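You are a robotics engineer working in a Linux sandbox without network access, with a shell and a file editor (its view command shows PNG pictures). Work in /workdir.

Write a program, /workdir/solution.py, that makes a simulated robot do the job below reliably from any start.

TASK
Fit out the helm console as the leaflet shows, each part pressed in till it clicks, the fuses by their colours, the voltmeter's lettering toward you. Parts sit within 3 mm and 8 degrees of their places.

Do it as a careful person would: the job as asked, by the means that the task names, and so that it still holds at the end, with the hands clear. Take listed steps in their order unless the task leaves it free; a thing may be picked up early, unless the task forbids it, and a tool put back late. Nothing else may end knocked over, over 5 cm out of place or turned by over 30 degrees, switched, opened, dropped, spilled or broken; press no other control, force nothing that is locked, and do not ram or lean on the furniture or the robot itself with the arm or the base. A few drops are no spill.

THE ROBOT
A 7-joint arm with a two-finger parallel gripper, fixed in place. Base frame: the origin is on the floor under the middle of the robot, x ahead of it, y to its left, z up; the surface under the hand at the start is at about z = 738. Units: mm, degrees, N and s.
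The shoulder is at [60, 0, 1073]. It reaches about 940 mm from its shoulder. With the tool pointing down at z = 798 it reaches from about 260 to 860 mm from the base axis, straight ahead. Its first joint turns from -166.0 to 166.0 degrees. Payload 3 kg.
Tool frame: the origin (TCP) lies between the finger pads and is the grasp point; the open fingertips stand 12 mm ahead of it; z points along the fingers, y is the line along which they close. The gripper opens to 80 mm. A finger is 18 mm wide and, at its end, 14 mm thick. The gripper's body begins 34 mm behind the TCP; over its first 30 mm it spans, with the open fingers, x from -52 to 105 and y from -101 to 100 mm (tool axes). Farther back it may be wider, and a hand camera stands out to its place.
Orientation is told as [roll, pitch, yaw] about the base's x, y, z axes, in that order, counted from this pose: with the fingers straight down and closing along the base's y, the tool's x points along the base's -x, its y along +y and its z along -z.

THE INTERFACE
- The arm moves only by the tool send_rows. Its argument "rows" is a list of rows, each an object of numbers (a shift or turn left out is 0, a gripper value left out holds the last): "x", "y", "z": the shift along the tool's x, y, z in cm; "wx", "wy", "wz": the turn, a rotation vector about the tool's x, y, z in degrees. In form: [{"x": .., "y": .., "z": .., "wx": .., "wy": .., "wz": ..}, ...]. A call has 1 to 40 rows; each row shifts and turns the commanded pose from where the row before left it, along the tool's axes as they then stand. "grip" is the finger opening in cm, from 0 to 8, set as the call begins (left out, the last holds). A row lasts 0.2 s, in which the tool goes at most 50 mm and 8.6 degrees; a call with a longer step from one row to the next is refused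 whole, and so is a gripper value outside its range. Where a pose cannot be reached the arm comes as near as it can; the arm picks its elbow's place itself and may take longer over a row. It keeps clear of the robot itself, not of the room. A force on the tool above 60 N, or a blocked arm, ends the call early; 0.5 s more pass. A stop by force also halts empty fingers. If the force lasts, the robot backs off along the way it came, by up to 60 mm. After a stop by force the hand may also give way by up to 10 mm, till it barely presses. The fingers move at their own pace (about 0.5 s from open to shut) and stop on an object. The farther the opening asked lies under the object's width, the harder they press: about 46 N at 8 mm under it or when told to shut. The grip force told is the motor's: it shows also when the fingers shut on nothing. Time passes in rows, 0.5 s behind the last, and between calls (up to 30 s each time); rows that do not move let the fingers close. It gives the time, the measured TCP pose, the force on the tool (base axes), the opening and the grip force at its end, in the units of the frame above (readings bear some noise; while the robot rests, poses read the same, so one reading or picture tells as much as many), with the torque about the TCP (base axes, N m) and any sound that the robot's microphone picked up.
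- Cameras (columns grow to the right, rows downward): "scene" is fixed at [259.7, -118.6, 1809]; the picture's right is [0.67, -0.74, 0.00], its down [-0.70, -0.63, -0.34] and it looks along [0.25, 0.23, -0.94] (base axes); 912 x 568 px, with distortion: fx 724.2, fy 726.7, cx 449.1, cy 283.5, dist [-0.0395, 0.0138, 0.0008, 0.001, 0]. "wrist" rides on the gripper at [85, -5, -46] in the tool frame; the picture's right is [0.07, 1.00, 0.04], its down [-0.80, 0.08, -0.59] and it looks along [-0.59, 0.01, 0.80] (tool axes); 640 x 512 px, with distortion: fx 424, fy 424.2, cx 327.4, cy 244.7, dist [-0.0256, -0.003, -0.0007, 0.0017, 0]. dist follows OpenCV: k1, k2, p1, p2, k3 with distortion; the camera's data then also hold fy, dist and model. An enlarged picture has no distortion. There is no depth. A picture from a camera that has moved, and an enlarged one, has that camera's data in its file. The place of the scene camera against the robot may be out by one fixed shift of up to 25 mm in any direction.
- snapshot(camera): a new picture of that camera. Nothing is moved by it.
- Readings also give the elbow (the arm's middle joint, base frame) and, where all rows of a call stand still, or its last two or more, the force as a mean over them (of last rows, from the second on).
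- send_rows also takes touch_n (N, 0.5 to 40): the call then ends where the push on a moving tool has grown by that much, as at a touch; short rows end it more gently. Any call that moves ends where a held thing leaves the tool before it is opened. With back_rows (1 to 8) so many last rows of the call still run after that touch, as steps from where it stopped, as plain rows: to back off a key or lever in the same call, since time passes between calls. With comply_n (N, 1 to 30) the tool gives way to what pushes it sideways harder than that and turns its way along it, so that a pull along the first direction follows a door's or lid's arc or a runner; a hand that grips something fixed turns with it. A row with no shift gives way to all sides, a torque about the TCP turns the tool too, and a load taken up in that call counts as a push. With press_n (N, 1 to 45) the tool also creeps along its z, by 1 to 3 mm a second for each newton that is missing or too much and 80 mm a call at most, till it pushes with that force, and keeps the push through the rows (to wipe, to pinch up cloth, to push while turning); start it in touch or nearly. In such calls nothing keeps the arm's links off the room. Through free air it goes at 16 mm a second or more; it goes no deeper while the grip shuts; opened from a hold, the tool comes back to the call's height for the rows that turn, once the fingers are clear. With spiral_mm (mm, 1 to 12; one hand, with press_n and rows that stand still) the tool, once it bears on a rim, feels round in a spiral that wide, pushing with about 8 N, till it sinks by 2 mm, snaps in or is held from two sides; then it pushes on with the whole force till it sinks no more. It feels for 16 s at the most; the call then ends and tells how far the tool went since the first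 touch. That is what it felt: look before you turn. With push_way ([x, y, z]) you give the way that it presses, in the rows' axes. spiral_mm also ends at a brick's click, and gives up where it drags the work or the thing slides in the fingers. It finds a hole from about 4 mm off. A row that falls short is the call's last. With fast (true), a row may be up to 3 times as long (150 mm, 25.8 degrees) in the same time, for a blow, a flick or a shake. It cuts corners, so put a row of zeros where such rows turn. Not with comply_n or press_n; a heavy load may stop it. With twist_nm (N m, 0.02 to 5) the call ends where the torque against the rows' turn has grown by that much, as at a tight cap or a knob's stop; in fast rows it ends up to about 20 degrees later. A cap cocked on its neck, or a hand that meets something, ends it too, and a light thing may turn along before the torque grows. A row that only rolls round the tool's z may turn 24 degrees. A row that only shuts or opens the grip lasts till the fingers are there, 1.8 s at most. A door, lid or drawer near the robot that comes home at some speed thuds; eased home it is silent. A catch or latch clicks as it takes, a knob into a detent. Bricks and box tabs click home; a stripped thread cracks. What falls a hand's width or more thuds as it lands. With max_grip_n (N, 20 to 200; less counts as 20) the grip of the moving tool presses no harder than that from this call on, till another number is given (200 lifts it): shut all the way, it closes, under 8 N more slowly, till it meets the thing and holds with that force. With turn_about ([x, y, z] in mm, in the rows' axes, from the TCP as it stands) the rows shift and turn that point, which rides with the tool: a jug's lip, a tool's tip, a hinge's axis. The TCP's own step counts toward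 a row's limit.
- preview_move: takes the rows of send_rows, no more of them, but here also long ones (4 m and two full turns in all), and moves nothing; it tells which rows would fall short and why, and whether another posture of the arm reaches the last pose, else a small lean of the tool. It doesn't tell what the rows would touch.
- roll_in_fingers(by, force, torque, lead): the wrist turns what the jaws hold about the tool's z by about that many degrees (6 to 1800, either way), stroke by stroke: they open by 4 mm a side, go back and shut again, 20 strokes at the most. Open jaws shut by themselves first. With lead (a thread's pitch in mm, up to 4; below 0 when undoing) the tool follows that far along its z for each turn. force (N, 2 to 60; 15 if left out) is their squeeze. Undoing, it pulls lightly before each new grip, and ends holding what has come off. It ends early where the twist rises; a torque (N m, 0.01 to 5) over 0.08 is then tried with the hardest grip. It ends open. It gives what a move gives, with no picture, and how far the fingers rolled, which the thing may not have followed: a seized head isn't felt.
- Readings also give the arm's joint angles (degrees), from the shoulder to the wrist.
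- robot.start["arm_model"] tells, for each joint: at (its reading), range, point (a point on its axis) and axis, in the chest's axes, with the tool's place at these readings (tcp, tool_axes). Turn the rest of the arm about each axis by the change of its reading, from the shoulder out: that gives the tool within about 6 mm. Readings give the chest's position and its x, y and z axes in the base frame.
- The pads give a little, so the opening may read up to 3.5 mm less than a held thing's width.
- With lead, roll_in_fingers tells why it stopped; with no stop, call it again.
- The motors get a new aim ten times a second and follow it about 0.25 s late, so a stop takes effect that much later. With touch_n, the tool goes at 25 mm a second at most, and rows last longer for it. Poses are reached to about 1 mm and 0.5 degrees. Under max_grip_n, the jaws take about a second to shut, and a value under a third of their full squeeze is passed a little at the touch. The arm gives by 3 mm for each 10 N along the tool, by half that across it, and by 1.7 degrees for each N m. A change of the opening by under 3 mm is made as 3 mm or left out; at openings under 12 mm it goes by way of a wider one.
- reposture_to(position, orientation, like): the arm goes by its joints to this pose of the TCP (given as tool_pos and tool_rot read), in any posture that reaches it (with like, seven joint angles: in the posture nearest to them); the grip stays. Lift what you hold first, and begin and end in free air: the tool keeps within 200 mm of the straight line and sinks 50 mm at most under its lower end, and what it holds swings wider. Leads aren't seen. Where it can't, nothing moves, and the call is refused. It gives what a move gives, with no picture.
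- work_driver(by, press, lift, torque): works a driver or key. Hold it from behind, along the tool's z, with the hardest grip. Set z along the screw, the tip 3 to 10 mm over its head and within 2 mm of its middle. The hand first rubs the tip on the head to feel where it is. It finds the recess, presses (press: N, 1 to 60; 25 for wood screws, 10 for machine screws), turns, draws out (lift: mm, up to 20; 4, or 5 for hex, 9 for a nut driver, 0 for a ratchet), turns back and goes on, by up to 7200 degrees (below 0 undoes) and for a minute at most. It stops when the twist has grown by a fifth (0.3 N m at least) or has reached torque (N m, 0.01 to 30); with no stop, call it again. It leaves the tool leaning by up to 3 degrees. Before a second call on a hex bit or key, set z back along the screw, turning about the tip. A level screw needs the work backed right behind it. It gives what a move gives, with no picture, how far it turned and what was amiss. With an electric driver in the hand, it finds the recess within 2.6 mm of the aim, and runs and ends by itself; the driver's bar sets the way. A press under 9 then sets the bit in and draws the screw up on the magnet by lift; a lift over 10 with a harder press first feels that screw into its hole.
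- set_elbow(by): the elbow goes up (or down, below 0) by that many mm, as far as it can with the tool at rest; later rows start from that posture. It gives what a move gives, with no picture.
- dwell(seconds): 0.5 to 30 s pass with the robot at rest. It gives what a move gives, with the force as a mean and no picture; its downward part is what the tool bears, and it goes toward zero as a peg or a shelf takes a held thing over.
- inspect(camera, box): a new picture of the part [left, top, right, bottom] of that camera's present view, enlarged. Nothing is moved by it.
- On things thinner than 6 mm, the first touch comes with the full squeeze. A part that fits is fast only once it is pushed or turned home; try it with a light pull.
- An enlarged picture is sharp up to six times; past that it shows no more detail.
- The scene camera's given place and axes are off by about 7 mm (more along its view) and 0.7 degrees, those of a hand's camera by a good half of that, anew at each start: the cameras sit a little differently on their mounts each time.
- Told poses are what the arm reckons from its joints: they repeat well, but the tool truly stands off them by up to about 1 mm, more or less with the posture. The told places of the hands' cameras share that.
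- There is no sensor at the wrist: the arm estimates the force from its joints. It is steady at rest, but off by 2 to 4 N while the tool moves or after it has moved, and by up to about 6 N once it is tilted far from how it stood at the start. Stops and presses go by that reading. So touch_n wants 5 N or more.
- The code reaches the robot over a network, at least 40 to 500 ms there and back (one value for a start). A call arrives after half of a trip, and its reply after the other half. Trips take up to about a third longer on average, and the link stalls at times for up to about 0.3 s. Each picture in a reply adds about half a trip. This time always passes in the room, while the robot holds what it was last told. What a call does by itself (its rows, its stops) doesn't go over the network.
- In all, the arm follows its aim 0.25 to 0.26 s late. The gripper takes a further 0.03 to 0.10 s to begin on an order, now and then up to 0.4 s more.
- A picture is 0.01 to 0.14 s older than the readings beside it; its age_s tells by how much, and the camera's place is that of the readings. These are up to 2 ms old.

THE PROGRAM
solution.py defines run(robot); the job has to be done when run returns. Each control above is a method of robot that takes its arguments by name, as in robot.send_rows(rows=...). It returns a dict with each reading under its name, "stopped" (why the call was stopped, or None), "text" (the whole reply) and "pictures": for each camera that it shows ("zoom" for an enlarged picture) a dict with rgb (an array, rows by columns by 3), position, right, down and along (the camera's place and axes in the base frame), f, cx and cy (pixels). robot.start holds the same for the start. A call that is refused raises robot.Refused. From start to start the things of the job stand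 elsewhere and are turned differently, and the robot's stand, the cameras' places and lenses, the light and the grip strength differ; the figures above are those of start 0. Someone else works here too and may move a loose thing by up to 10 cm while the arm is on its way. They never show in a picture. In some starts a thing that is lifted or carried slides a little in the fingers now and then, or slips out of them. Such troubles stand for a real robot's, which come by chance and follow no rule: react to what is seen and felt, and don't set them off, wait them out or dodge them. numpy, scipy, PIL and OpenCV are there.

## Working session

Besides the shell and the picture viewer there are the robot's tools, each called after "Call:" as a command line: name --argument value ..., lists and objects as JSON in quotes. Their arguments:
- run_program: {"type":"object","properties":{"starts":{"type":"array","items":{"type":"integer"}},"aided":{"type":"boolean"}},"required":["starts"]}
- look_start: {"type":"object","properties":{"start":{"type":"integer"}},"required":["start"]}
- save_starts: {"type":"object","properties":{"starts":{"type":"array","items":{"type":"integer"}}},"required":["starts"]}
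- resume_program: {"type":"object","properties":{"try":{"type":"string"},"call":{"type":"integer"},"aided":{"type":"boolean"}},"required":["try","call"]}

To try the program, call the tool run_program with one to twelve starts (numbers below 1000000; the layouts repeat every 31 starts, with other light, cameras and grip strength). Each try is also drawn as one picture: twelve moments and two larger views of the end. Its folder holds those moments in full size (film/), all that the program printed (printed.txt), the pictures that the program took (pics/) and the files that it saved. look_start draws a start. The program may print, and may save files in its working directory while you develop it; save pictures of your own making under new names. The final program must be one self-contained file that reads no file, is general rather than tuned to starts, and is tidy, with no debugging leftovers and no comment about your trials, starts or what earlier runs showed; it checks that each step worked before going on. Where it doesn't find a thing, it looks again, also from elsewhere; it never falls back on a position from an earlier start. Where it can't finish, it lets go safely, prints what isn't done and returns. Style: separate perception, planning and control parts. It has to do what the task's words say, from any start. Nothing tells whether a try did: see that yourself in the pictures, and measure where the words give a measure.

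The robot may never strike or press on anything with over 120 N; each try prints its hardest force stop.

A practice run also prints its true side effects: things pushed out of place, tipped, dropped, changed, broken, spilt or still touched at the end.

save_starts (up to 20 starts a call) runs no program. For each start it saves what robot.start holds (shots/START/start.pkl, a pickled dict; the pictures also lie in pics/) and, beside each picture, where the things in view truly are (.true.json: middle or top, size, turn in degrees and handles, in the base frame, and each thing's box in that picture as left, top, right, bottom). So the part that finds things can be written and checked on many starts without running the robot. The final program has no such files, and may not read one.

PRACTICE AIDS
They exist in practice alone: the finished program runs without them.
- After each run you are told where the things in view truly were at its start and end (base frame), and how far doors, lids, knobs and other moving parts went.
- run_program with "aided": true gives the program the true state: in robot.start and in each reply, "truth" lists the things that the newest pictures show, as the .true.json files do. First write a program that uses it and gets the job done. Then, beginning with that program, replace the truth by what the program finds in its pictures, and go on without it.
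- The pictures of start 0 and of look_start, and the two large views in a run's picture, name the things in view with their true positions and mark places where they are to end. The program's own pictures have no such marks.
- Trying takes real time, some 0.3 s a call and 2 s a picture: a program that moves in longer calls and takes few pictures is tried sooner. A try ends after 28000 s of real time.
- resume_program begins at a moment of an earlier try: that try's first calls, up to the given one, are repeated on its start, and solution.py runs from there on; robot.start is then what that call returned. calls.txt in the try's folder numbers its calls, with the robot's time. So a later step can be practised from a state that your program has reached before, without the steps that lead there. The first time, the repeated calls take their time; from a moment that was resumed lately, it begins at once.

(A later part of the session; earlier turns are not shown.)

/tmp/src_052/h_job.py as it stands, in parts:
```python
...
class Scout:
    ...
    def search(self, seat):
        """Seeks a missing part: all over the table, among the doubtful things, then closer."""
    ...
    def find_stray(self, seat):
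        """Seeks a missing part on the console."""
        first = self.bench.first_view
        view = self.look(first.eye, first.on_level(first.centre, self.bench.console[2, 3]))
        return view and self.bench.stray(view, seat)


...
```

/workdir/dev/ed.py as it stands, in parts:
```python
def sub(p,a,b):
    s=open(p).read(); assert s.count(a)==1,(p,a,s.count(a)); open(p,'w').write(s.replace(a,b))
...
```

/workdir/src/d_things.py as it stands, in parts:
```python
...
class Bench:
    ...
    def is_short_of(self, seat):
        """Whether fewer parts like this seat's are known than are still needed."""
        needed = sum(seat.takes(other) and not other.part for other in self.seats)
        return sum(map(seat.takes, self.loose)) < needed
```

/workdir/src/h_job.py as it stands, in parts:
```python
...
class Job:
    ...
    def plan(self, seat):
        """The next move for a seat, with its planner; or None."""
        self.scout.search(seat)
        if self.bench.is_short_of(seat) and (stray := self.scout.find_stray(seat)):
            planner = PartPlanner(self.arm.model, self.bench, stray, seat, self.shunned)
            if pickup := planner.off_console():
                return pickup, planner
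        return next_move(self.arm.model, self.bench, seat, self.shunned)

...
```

View /tmp/m.png

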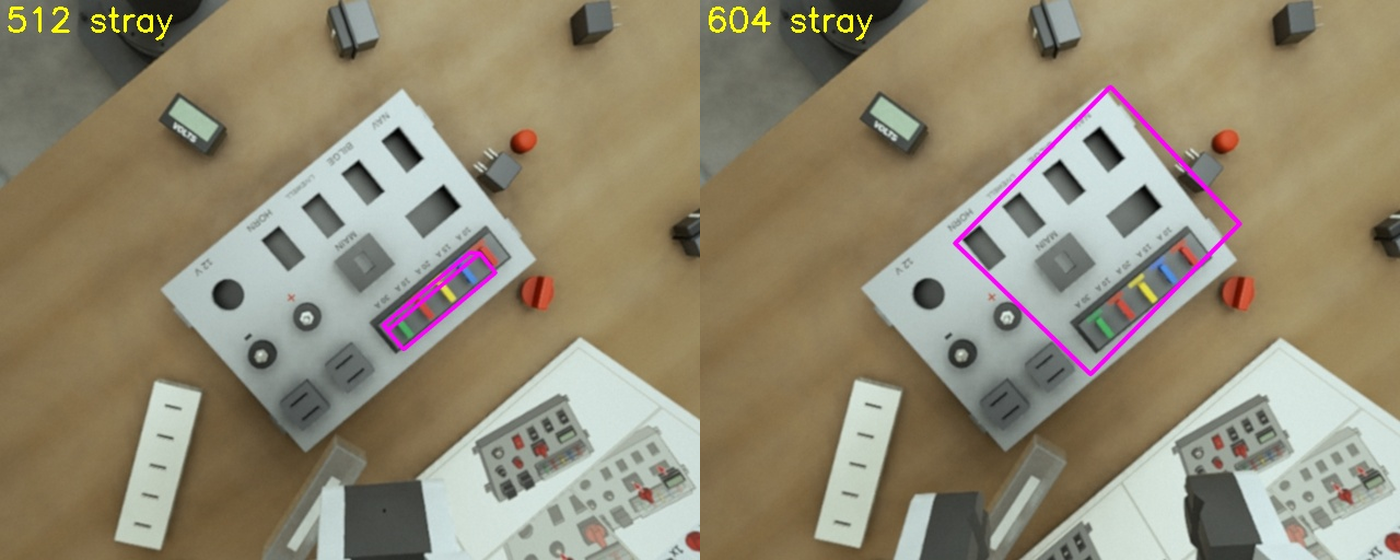

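```bash
cd /workdir/dev; python3 - <<'EOF'
from ed import *
sub(H,"""        self.scout.search(seat)
        if self.bench.is_short_of(seat) and (stray := self.scout.find_stray(seat)):
""","""        self.scout.search(seat)
        handled = self.planned and self.planned[1].kind is seat.kind
        if handled and self.bench.is_short_of(seat) and (stray := self.scout.find_stray(seat)):
""")
EOF
cd /workdir; grep -n "self.kind" src/f_grasps.py | head -3; dev/rs 066_start297 435; cat src/f_grasps.py
```

```text
134:        self.bench, self.thing, self.seat, self.kind = bench, thing, seat, thing.kind
153:        return sum(np.linalg.norm(tool[:3, 3] - self.thing.middle) < self.kind.shape.radius + 25
166:        return grasps(self.kind, pose[2, :3], pose[2, 3] - support, to_fit)
from e_planning import *  # BUILD-DROP


# ======================================================================================
# Planning: grasps, and carrying a part to its seat or to a better place
# ======================================================================================

LEANS = (0, 10, 20, 28, 34, 40, 45, 49, 52, 55, 58)
PICK_HOVER, PLACE_HOVER = 65, 60
CLEARING = 250      # how far a neighbour is taken away from a part that it hems in


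@dataclass(eq=False)
class Grasp:
    tool: np.ndarray        # the tool's pose in the part's frame
    width: float
    cost: float
    on_table: bool          # the part is so thin that the fingertips have to feel for the table


@dataclass(eq=False)
class Stop:
    """One end of a carry: the part's pose there, and the posture from which the hand goes in."""
    pose: np.ndarray
    posture: np.ndarray
    opening: float
    cost: float
    proud: float = 0.0      # how far above that pose the hand has to let go


@dataclass(eq=False)
class Pickup:
    grasp: Grasp
    pick: Stop

    @property
    def tool(self):
        return self.pick.pose @ self.grasp.tool


@dataclass(eq=False)
class Carry(Pickup):
    place: Stop
    to_seat: bool
    cost: float             # of this carry and of all that is left to do with the part


@dataclass(eq=False)
class Drag:
    """Drawing a part over the table with the shut fingertips."""
    tool: np.ndarray
    posture: np.ndarray
    way: np.ndarray
    rakes: bool             # the fingertips stand behind the part, not on it
    cost: float = 30.0


def way_out(tool):
    """The direction from which the hand comes to a part: between the vertical and its own axis."""
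    return unit(Z - tool[:3, 2])


def lean_of(tool):
    return angle_between(tool[:3, 2], -Z)


def lean_cost(lean):
    return abs(lean) / 50 + (lean / 55) ** 2


def held_face(kind, axis, solid):
    """The points of what the fingers hold, its width, and how low and high they may reach."""
    shape = kind.shape
    if solid is None:
        foot = shape.points[shape.points[:, 2] < shape.low[2] + 0.1]
        return foot * (1, 1, 0) + shape.middle * Z, np.ptp(shape.points[:, 2]), -np.inf, np.inf
    face = shape.solids[solid]
    width, level = np.ptp(face[:, axis]), face[:, 2].mean()
    wider = [s[:, 2] for s in shape.solids if np.ptp(s[:, axis]) > width + 2]
    return (face, width, max((z.max() + 1 for z in wider if z.mean() < level), default=-np.inf),
            min((z.min() - 1 for z in wider if z.mean() > level), default=np.inf))


def grasps(kind, up, height, to_fit):
    """The ways to take a part whose origin lies at a height above its support, best first.

    up: the vertical in the part's frame; to_fit: whether its lower end has to stay free.
    """
    if to_fit and kind.lettered and up[2] < 0.9:
        return []
    thin = np.ptp(kind.shape.points @ up) < 8
    spins = range(0, 180, 15) if not kind.spins and abs(up[2]) > 0.9 else [0]
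    found = []
    for rank, (axis, solid) in enumerate(kind.holds):
        face, width, floor, ceiling = held_face(kind, axis, solid)
        if abs(up[axis]) > 0.2 or (to_fit and solid is None):
            continue
        floor = max(floor, kind.finger_floor) if to_fit else floor
        middle, closing = (face.min(0) + face.max(0)) / 2, np.eye(3)[axis]
        pads = np.array([(x, 0, z) for x in (-9, 9) for z in (-12, FINGERTIP)])
        for side, lean in itertools.product((1, -1), {*LEANS, *np.negative(LEANS)}):
            along = apply(turn(closing, lean), unit(closing * up[axis] - up))
            axes = np.column_stack([np.cross(side * closing, along), side * closing, along])
            lowest = min(np.min(finger_points(round(width) + 8) @ axes.T @ up) - (0 if thin else 2),
                         np.min(HAND_POINTS @ axes.T @ up) - (1.1 if thin else 3.5))
            levels = pads @ axes[2]
            limits = [(up, -height - lowest), (Z, floor - levels.min()),
                      (-Z, levels.max() - ceiling)]
            for aside in (0, -6, 6) if abs(lean) <= 20 and not to_fit else (0,):
                place = middle - 3 * along + aside * axes[:, 0]
                for normal, least in limits * 3:
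                    slide = normal - closing * normal[axis]
                    place = place + slide * max(0, least - normal @ place) / max(slide @ slide, 0.1)
                outline = cv2.convexHull(((face - place) @ axes[:, ::2]).astype(np.float32))
                area = cv2.intersectConvexConvex(outline, PAD.astype(np.float32))[0]
                share = area / min(cv2.contourArea(outline), 200)
                if share > 0.17 and all(normal @ place > least - 0.1 for normal, least in limits):
                    cost = (lean_cost(lean) + 1.4 * max(0, np.log(0.8 / share)) + 0.1 * rank
                            + abs(aside) / 8 + (solid is None) * (2 if thin else 0.5))
                    found += [Grasp(turn(Z, spin) @ pose_of(axes, place), width, cost, thin)
                              for spin in spins]
    return sorted(found, key=lambda grasp: grasp.cost)


class PartPlanner:
    """Plans the next move of one part: to its seat if it can be, else to a better place.

    shunned: tool poses in which taking or fitting a part has failed.
    """

    REGRASP_COST = 1.5

    def __init__(self, model, bench, thing, seat, shunned=()):
        self.bench, self.thing, self.seat, self.kind = bench, thing, seat, thing.kind
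        self.obstacles = Obstacles.of(bench, thing)
        self.motion = Motion(model, self.obstacles)
        self.shunned, self.seated = shunned, {}

    def renewed(self):
        """The same planner, for the bench as it is known now."""
        return PartPlanner(self.motion.model, self.bench, self.thing, self.seat, self.shunned)

    def plan(self):
        """The cheapest carry, or a drag if the part can hardly be taken where it lies; or None."""
        direct = self.straight_to_seat()
        carry = self.to_better_place(direct.cost if direct else np.inf) or direct
        if carry and (carry.pick.cost < 6 or self._failures() % 3 == 2):
            return carry
        return self.drag() or carry

    def _failures(self):
        """How often something has failed at the part's present place."""
        return sum(np.linalg.norm(tool[:3, 3] - self.thing.middle) < self.kind.shape.radius + 25
                   for tool in self.shunned)

    def _distrust(self, tool):
        return 3 * sum(np.all(np.less(apart(tool, other), (15, 20))) for other in self.shunned)

    def _impatience(self, pose):
        """The growing cost of laying the part down yet again, no more upright than it is."""
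        return self.seat.regrasps ** 2 * (pose[2, 2] < self.thing.pose[2, 2] + 0.3)

    def _grasps(self, to_fit):
        pose, holder = self.thing.pose, self.thing.holder
        support = holder.points[:, 2].max() if holder else self.bench.table_z
        return grasps(self.kind, pose[2, :3], pose[2, 3] - support, to_fit)

    def on_table(self, pose, grasp, margin=2.0):
        """The stop for taking the part from a pose on the table, or leaving it there; or None."""
        tool = pose @ grasp.tool
        hover = PICK_HOVER * way_out(tool)
        for spare, least in ((12, max(5, margin)), (7, margin)):
            gap = self.obstacles.swept_gap(tool, grasp.width + spare, hover, least)
            if gap >= least:
                found = self.motion.posture(tool, hover)
                return found and Stop(pose, found[0], grasp.width + spare,
                                      found[1] + max(0, 10 - gap) / 4 + self._distrust(tool))
        return None

    def at_seat(self, grasp):
        """The stop for fitting the part in a grasp, or None."""
        if grasp not in self.seated:
            place = self.bench.console @ shift(self.seat.place)
            stops = [self._seat_stop(place @ twin @ self._tipped(grasp), grasp)
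                     for twin in self.kind.twins() if lean_of(grasp.tool) < 65]
            self.seated[grasp] = min(filter(None, stops), key=lambda stop: stop.cost, default=None)
        return self.seated[grasp]

    def _tipped(self, grasp):
        """A flat part goes into its slot a little tipped, which lifts the hand off the console."""
        if not grasp.on_table:
            return np.eye(4)
        foot = shift(0, 0, -self.kind.entry)
        return foot @ turn(np.cross(Z, grasp.tool[:3, 2]), 6) @ inverse(foot)

    def _seat_stop(self, pose, grasp):
        kind, opening, graze = self.kind, grasp.width + 6, 1.8 * grasp.on_table
        for proud in np.linspace(0, min(0.6 * kind.entry, kind.entry - kind.lead - 1), 9):
            tool = shift(0, 0, proud) @ pose @ grasp.tool
            if all(self.obstacles.hand_gap(shift(0, 0, up) @ tool, opening, graze) > margin
                   for up, margin in ((0, 1), (12, 2))):
                found = self.motion.posture(tool, (PLACE_HOVER - proud) * Z)
                seen_end_on = grasp.on_table and lean_of(grasp.tool) > 48
                cost = (lean_cost(lean_of(tool)) + self._distrust(tool) + 4 * seen_end_on
                        + (0.5 if kind.stands else 3) * (proud > 0) + 2 * proud / kind.entry)
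                return found and Stop(pose, found[0], opening, found[1] + cost, proud)
        return None

    def to_press(self, joints, pinch):
        """The stop, with the tool's pose, for pressing the part home in its seat; or None."""
        (_, half_width, height), stops = self.kind.shape.high, []
        opening, level = (2 * half_width + 22, 0.35 * height) if pinch else (0, height)
        for yaw in range(0, 360, 180 if pinch else 90):
            tool = self.thing.pose @ shift(0, 0, level + FINGERTIP) @ turn(Z, yaw) @ TOOL_DOWN
            if self.obstacles.hand_gap(tool, opening) > 2 and (
                    found := self.motion.posture(tool, PLACE_HOVER * Z)):
                cost = found[1] + np.abs(found[0] - joints).max() / 200
                stops.append(Stop(tool, found[0], opening, cost))
        return min(stops, key=lambda stop: stop.cost, default=None)

    def straight_to_seat(self):
        best, limit = None, np.inf
        for grasp in self._grasps(to_fit=True):
            pick = grasp.cost < limit and self.on_table(self.thing.pose, grasp)
            place = pick and grasp.cost + pick.cost < limit and self.at_seat(grasp)
            if place and grasp.cost + pick.cost + place.cost < limit:
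                best = Carry(grasp, pick, place, True, grasp.cost + pick.cost + place.cost)
                limit = best.cost - 0.25
        return best

    def _layings(self, grasp, lyings):
        """The ways to lay the part on an open table from a grasp: (cost, pose, ways on).

        Where the hand meets the table first, the part has to sink the last few millimetres alone.
        """
        for (rest, ways_on), twin in itertools.product(lyings, (0, 180)[:self.kind.spins or 2]):
            for sink in (0, 3, 6, 10):
                pose = shift(0, 0, sink) @ rest @ turn(Z, twin)
                tool = pose @ grasp.tool
                if abs(tool[2, 1]) < 0.2 and Obstacles(0, []).hand_gap(tool, grasp.width + 8) > 0:
                    cost = grasp.cost + lean_cost(lean_of(tool)) + self.REGRASP_COST + ways_on[0][0]
                    yield cost + 3 * np.sqrt(sink), pose, [
                        (toll, replace(g, tool=turn(Z, twin) @ g.tool)) for toll, g in ways_on]
                    break

    def _lyings(self):
        """The ways in which the part may be left lying, each with its cheapest ways on from
        there: (cost, grasp) to fit it, or to turn it more nearly upright."""
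        lyings = []
        for rest in sorted(self.kind.rests[not self.kind.stands:], key=lambda r: -r[2, 2]):
            fitting = filter(self.at_seat, grasps(self.kind, rest[2, :3], rest[2, 3], True))
            ways_on = [(g.cost + self.at_seat(g).cost, g) for g in itertools.islice(fitting, 8)]
            better = [lying for lying in lyings if lying[0][2, 2] > rest[2, 2] + 0.3]
            if better:
                ways_on += [(cost, g) for g in grasps(self.kind, rest[2, :3], rest[2, 3], False)
                            for cost, _, _ in self._layings(g, better)]
            if ways_on:
                lyings.append((rest, sorted(ways_on, key=lambda way: way[0])[:6]))
        return lyings

    def _free_spots(self, away_from):
        """Places on the table with room around them and within easy reach: (cost, point)."""
        bench, spots, chosen = self.bench, [], []
        ends = np.array([self.thing.middle, apply(bench.console, self.seat.place)])
        for x, y in itertools.product(*(np.arange(low + 80, high - 80, 25)
                                        for low, high in zip(bench.room.low, bench.room.high))):
            spot = apply(bench.table, (x, y, 0))
            space = self.obstacles.gap(spot[None] + 2 * Z, cap=200) - self.kind.shape.radius
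            reach = np.linalg.norm((spot - self.motion.model.shoulder)[:2])
            if (space > 15 and 330 < reach < 700
                    and all(np.linalg.norm(spot - point) > CLEARING for point in away_from)):
                detour = np.linalg.norm(ends - spot, axis=1).sum() - np.linalg.norm(np.diff(ends.T))
                cost = detour / 500 + max(0, 1 - space / 80) + ((reach - 500) / 300) ** 2
                spots.append((cost, spot))
        for cost, spot in sorted(spots, key=lambda s: s[0]):
            if all(np.linalg.norm(spot - other) > 60 for _, other in chosen):
                chosen.append((cost, spot))
        return chosen

    def to_better_place(self, limit=np.inf, away_from=()):
        """A carry that leaves the part where, and lying how, it is easier to fit; or None if
        none stays under a cost."""
        lyings, options = self._lyings() if limit > self.REGRASP_COST + 1 else [], []
        for grasp in self._grasps(to_fit=False):
            layings = [laying for laying in self._layings(grasp, lyings) if laying[0] < limit]
            if layings and (pick := self.on_table(self.thing.pose, grasp)):
                options += [(pick.cost + cost + self._impatience(pose), grasp, pick, pose, ways_on)
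                            for cost, pose, ways_on in layings]
        options.sort(key=lambda option: option[0])
        spots = self._free_spots(away_from) if options else []
        trials = sorted(((option[0] + spot[0] + 0.2 * rank, option, spot)
                         for rank, option in enumerate(options) for spot in spots),
                        key=lambda trial: trial[0])
        best = None
        for count, (_, option, (spot_cost, spot)) in enumerate(trials[:200]):
            option_cost, grasp, pick, lying, ways_on = option
            for yaw in range(0, 360, 20):
                pose, cost = shift(spot) @ turn(Z, yaw) @ lying, option_cost + spot_cost
                place = cost + 0.05 * count < limit and self.on_table(pose, grasp, margin=4)
                if place and cost + place.cost < limit:
                    onward = [toll + stop.cost for toll, next_grasp in ways_on
                              if (stop := self.on_table(pose, next_grasp, margin=4))]
                    cost += place.cost + min(onward, default=np.inf) - ways_on[0][0]
                    if cost < limit:
                        best, limit = Carry(grasp, pick, place, False, cost), cost - 0.2
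        return best

    def put_aside(self, grasp):
        """The stop for leaving the part on a free spot, tilted as it was found; or None."""
        lying = shift(-self.thing.middle[:2], -self.thing.points[:, 2].min()) @ self.thing.pose
        stops = (self.on_table(shift(spot) @ turn(Z, yaw) @ lying, grasp, margin=4)
                 for _, spot in self._free_spots(()) for yaw in range(0, 360, 20))
        return min(itertools.islice(filter(None, stops), 20), key=lambda s: s.cost, default=None)

    def off_console(self):
        """A pickup from straight above, for a stray part of which only a box is known; or None."""
        pickups, thickness = [], self.thing.shape.high[2]
        heights = (2, 5, 9, 16, 24, 32)
        for yaw, height, spare in itertools.product(range(0, 360, 15), heights, (0, 12)):
            tool = shift(0, 0, height + FINGERTIP) @ turn(Z, yaw) @ TOOL_DOWN
            width, skew = np.ptp(self.thing.shape.points @ tool[:3, 1]), abs((yaw + 45) % 90 - 45)
            snags = [self.obstacles.hand_gap(self.thing.pose @ tool, gap - 3) < 0
                     for gap in (width, thickness)]
            cost = height / 3 + skew / 15 + width / 30 - spare / 6 + snags[1] * thickness / 4
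            grasp = Grasp(tool, width + spare, cost, True)
            if (grasp.width + 12 < FULL_GAP and not snags[0]
                    and (pick := self.on_table(self.thing.pose, grasp, margin=0.5))):
                pickups.append(Pickup(grasp, pick))
        return min(pickups, key=lambda p: p.grasp.cost + p.pick.cost, default=None)

    def _behind(self, tool, bearing):
        """A tool pose on top of the part, lowered behind it for raking it towards a bearing."""
        thing = self.thing
        part = Obstacles(0, [box_around(solid, thing.pose) for solid in thing.shape.solids])
        depth = min(np.ptp(thing.points[:, 2]) - 2, 300 / max(lean_of(tool), 10))
        tool, step = shift(0, 0, -depth) @ tool, shift(apply(turn(Z, bearing), -2 * X))
        while part.swept_gap(tool, 0, PICK_HOVER * way_out(tool), 4) < 4:
            tool = step @ tool
        return tool

    def _touches(self, bearing):
        """Tool poses for raking the part towards a bearing or, if that is None, with the shut
        fingertips on top of it: (cost, pose, hover posture), best first."""
        points, touches = self.thing.points, []
        top = points[points[:, 2] > points[:, 2].max() - 1.5]
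        top = np.append((top.min(0) + top.max(0))[:2] / 2, top[:, 2].max())
        leans = (0, 15, -15, 30, -30, 23, -23, 38, -38, 45, -45, 53, -53)
        manners = itertools.product(leans, leans[:5], (0, 5, -5))
        if bearing is None:     # a fingertip's mere corner would dig into the part
            manners = [(p, r, a) for p, r, a in manners if not (p and r)]
        else:
            top[:2], manners = self.thing.middle[:2], [(p, r, a) for p, r, a in manners if not a]
        for effort, pitch, roll, aside in sorted(
                (lean_cost(np.hypot(p, 1.5 * r)) + abs(a) / 8, p, r, a) for p, r, a in manners):
            if sum(touch[0] < effort + 1.5 for touch in touches) > 8:
                break
            for yaw in range(0, 360, 15):
                tool = self.bench.table @ turn(Z, yaw) @ turn(Y, pitch) @ turn(X, roll) @ TOOL_DOWN
                tips = apply(tool, rectangle(18, 28, FINGERTIP, (aside, 0)))
                tool = shift(top - tips[tips[:, 2] < tips[:, 2].min() + 1].mean(0)) @ tool
                tool = tool if bearing is None else self._behind(tool, bearing)
                hover = PICK_HOVER * way_out(tool)
                gap = self.obstacles.swept_gap(tool, 0, hover, 2)
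                if gap >= 2 and (found := self.motion.posture(tool, hover)):
                    cost = effort + found[1] + max(0, 10 - gap) / 4 + self._distrust(tool)
                    touches.append((cost, tool, found[0]))
        return sorted(touches, key=lambda touch: touch[0])

    def _slides(self, length, spacing):
        """The clear shifts of the part over the table that have some length, roomiest first."""
        points = apply(self.thing.pose, box_skin(self.kind.shape, 6))
        needed = min(self.obstacles.gap(points) - 0.3, 3)
        ways = [(self.bench.table @ turn(Z, yaw))[:3, 0] for yaw in range(0, 360, spacing)]
        ways = [way for way in ways if self.bench.room.holds(points + length * way, 15).all()]
        ways = [length * way for way in ways
                if all(self.obstacles.gap(points + k * way) > needed for k in range(length, 0, -5))]
        return sorted(ways, key=lambda way: -self.obstacles.gap(points + way, cap=200))

    def _drag(self, rakes):
        touches_for, options = functools.cache(self._touches), self._grasps(to_fit=False)[:60]
        if not rakes and not touches_for(None):
            return None
        best, limit, least_effort = None, np.inf, 0
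        for length in (30, 60, 100, 160, 240):
            for way in self._slides(length, 30 if rakes else 10):
                pose, taking = shift(way) @ self.thing.pose, np.inf
                for grasp in options:
                    if grasp.cost + 0.3 < min(taking, limit - length / 60 - least_effort):
                        stop = self.on_table(pose, grasp, margin=8)
                        taking = min(taking, grasp.cost + stop.cost) if stop else taking
                cost, bearing = length / 60 + taking, round(heading(way)) if rakes else None
                touches = touches_for(bearing) if cost + least_effort < limit else []
                for effort, tool, posture in touches:
                    if (cost + effort < limit and self.obstacles.swept_gap(tool, 0, way, 2) >= 2
                            and self.motion.follow(posture, shift(way) @ tool) is not None):
                        best, limit = Drag(tool, posture, way, rakes), cost + effort - 0.3
                        least_effort = touches[0][0]
        return best

    def drag(self):
        """A drag that brings the part to where it can be taken, or None. With each failure at
        the part, the other manner of dragging comes first."""
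        if self.thing.holder:
            return None
        rakes = self._failures() % 2 == 1
        return self._drag(rakes) or self._drag(not rakes)


def next_move(model, bench, seat, shunned):
    """The next move towards filling a seat, with its planner; or None.

    If no part for the seat can be moved, a part of the kit that lies near it is cleared away.
    """
    parts = bench.parts_for(seat)
    planners = [PartPlanner(model, bench, part, seat, shunned) for part in parts]
    moves = [(move, planner) for planner in planners if (move := planner.plan())]
    if moves:
        return min(moves, key=lambda pair: pair[0].cost)
    pairs = [(np.linalg.norm(part.middle - other.middle), part, other)
             for part, other in itertools.product(parts, bench.loose) if other not in parts]
    for distance, part, other in sorted(pairs, key=lambda pair: pair[0]):
        its_seat = next((s for s in bench.seats if s.takes(other) and not s.part), None)
        if its_seat and distance < CLEARING - 20:
            planner = PartPlanner(model, bench, other, its_seat, shunned)
            if move := planner.to_better_place(away_from=[part.middle]) or planner.drag():
                return move, planner
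    return None
```

Call:
resume_program --try "066_start297" --call 435

```text
start 297: the program ran to its end; ended at 1715 s after 526 calls; force stops 0; side effects: none; picture: runs/067_start297/film.png
truly, at the start (base frame, mm): lamp rocker middle [231.0, 441.0, 760.0], turned -128.0 degrees; lamp rocker middle [346.0, 386.0, 760.0], turned 113.0 degrees; lamp rocker middle [509.0, 735.0, 760.0], turned 37.0 degrees; horn rocker middle [226.0, 564.0, 760.0], turned -11.0 degrees; voltmeter middle [443.0, 252.0, 763.0], turned 57.0 degrees; power outlet barrel middle [319.0, 776.0, 768.0], turned -120.0 degrees; main switch grip middle [575.0, 574.0, 764.0], turned 82.0 degrees; cube relay middle [323.0, 610.0, 762.0], turned 103.0 degrees; cube relay middle [462.0, 524.0, 762.0], turned -125.0 degrees; terminal boot middle [434.0, 552.0, 759.0], turned -15.0 degrees; terminal boot middle [867.0, 245.0, 759.0], turned -140.0 degrees; blade fuse middle [711.0, 157.0, 751.0], turned -67.0 degrees; blade fuse middle [638.0, 203.0, 751.0], turned -66.0 degrees; blade fuse middle [557.0, 93.0, 751.0], turned 97.0 degrees; blade fuse middle [574.0, 164.0, 751.0], turned -46.0 degrees; blade fuse middle [615.0, 100.0, 751.0], turned 9.0 degrees
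truly, at the end (base frame, mm): lamp rocker middle [486.0, 401.0, 783.0], turned 133.0 degrees; lamp rocker middle [516.0, 368.0, 783.0], turned -47.0 degrees; lamp rocker middle [455.0, 433.0, 783.0], turned 133.0 degrees; horn rocker middle [546.0, 335.0, 783.0], turned -47.0 degrees; voltmeter middle [507.0, 463.0, 784.0], turned -47.0 degrees; power outlet barrel middle [588.0, 290.0, 782.0], turned 44.0 degrees; main switch grip middle [554.0, 405.0, 805.0], turned -47.0 degrees; cube relay middle [646.0, 397.0, 806.0], turned -47.0 degrees; cube relay middle [680.0, 360.0, 806.0], turned -47.0 degrees; terminal boot middle [604.0, 358.0, 806.0], turned -60.0 degrees; terminal boot middle [638.0, 321.0, 806.0], turned 85.0 degrees; blade fuse middle [543.0, 508.0, 802.0], turned -47.0 degrees; blade fuse middle [559.0, 491.0, 802.0], turned -48.0 degrees; blade fuse middle [575.0, 474.0, 802.0], turned -48.0 degrees; blade fuse middle [590.0, 457.0, 802.0], turned -47.0 degrees; blade fuse middle [606.0, 440.0, 802.0], turned -48.0 degrees
black rocker: the part is not as it was seen
black rocker: the arm stopped on its way: the held thing left the tool; the commanded pose is now the measured one
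All parts are pressed home.
```

```bash
cd /workdir; ls runs | tail -4; grep -n "handled" src/h_job.py; grep -n "count_nonzero(outline)" src/d_things.py; python3 dev/build.py abcdefgh; wc -l solution.py; awk 'length>100' solution.py | wc -l; grep -nE "pickle|open\(|imwrite|log\(|trace|BUILD" solution.py | grep -v "np.log" | head; python3 -m pyflakes solution.py 2>&1 | head; head -30 solution.py
```

```text
066_start308
066_start309
066_start311
067_start297
441:        handled = self.planned and self.planned[1].kind is seat.kind
442:        if handled and self.bench.is_short_of(seat) and (stray := self.scout.find_stray(seat)):
226:            if np.count_nonzero(outline) < 0.45 * area or np.count_nonzero(covered) > 3 * area:
2525 solution.py
0
python3.13: No module named pyflakes
"""Fits out the helm console in the leaflet's order.

The file has five parts: geometry, the kit's shapes, perception, planning and control.
Lengths are in mm, angles in degrees; a pose is a 4 x 4 matrix in the base frame.
"""
import contextlib
import functools
import itertools
from dataclasses import dataclass, replace

import cv2
import numpy as np
from scipy import ndimage
from scipy.sparse.csgraph import dijkstra
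from scipy.spatial import ConvexHull, KDTree
from scipy.spatial.transform import Rotation

# ======================================================================================
# Geometry
# ======================================================================================

X, Y, Z = np.eye(3)


def unit(v):
    v = np.asarray(v, float)
    return v / np.maximum(np.linalg.norm(v, axis=-1, keepdims=True), 1e-12)


def pose_of(rotation=np.eye(3), position=(0, 0, 0)):
```

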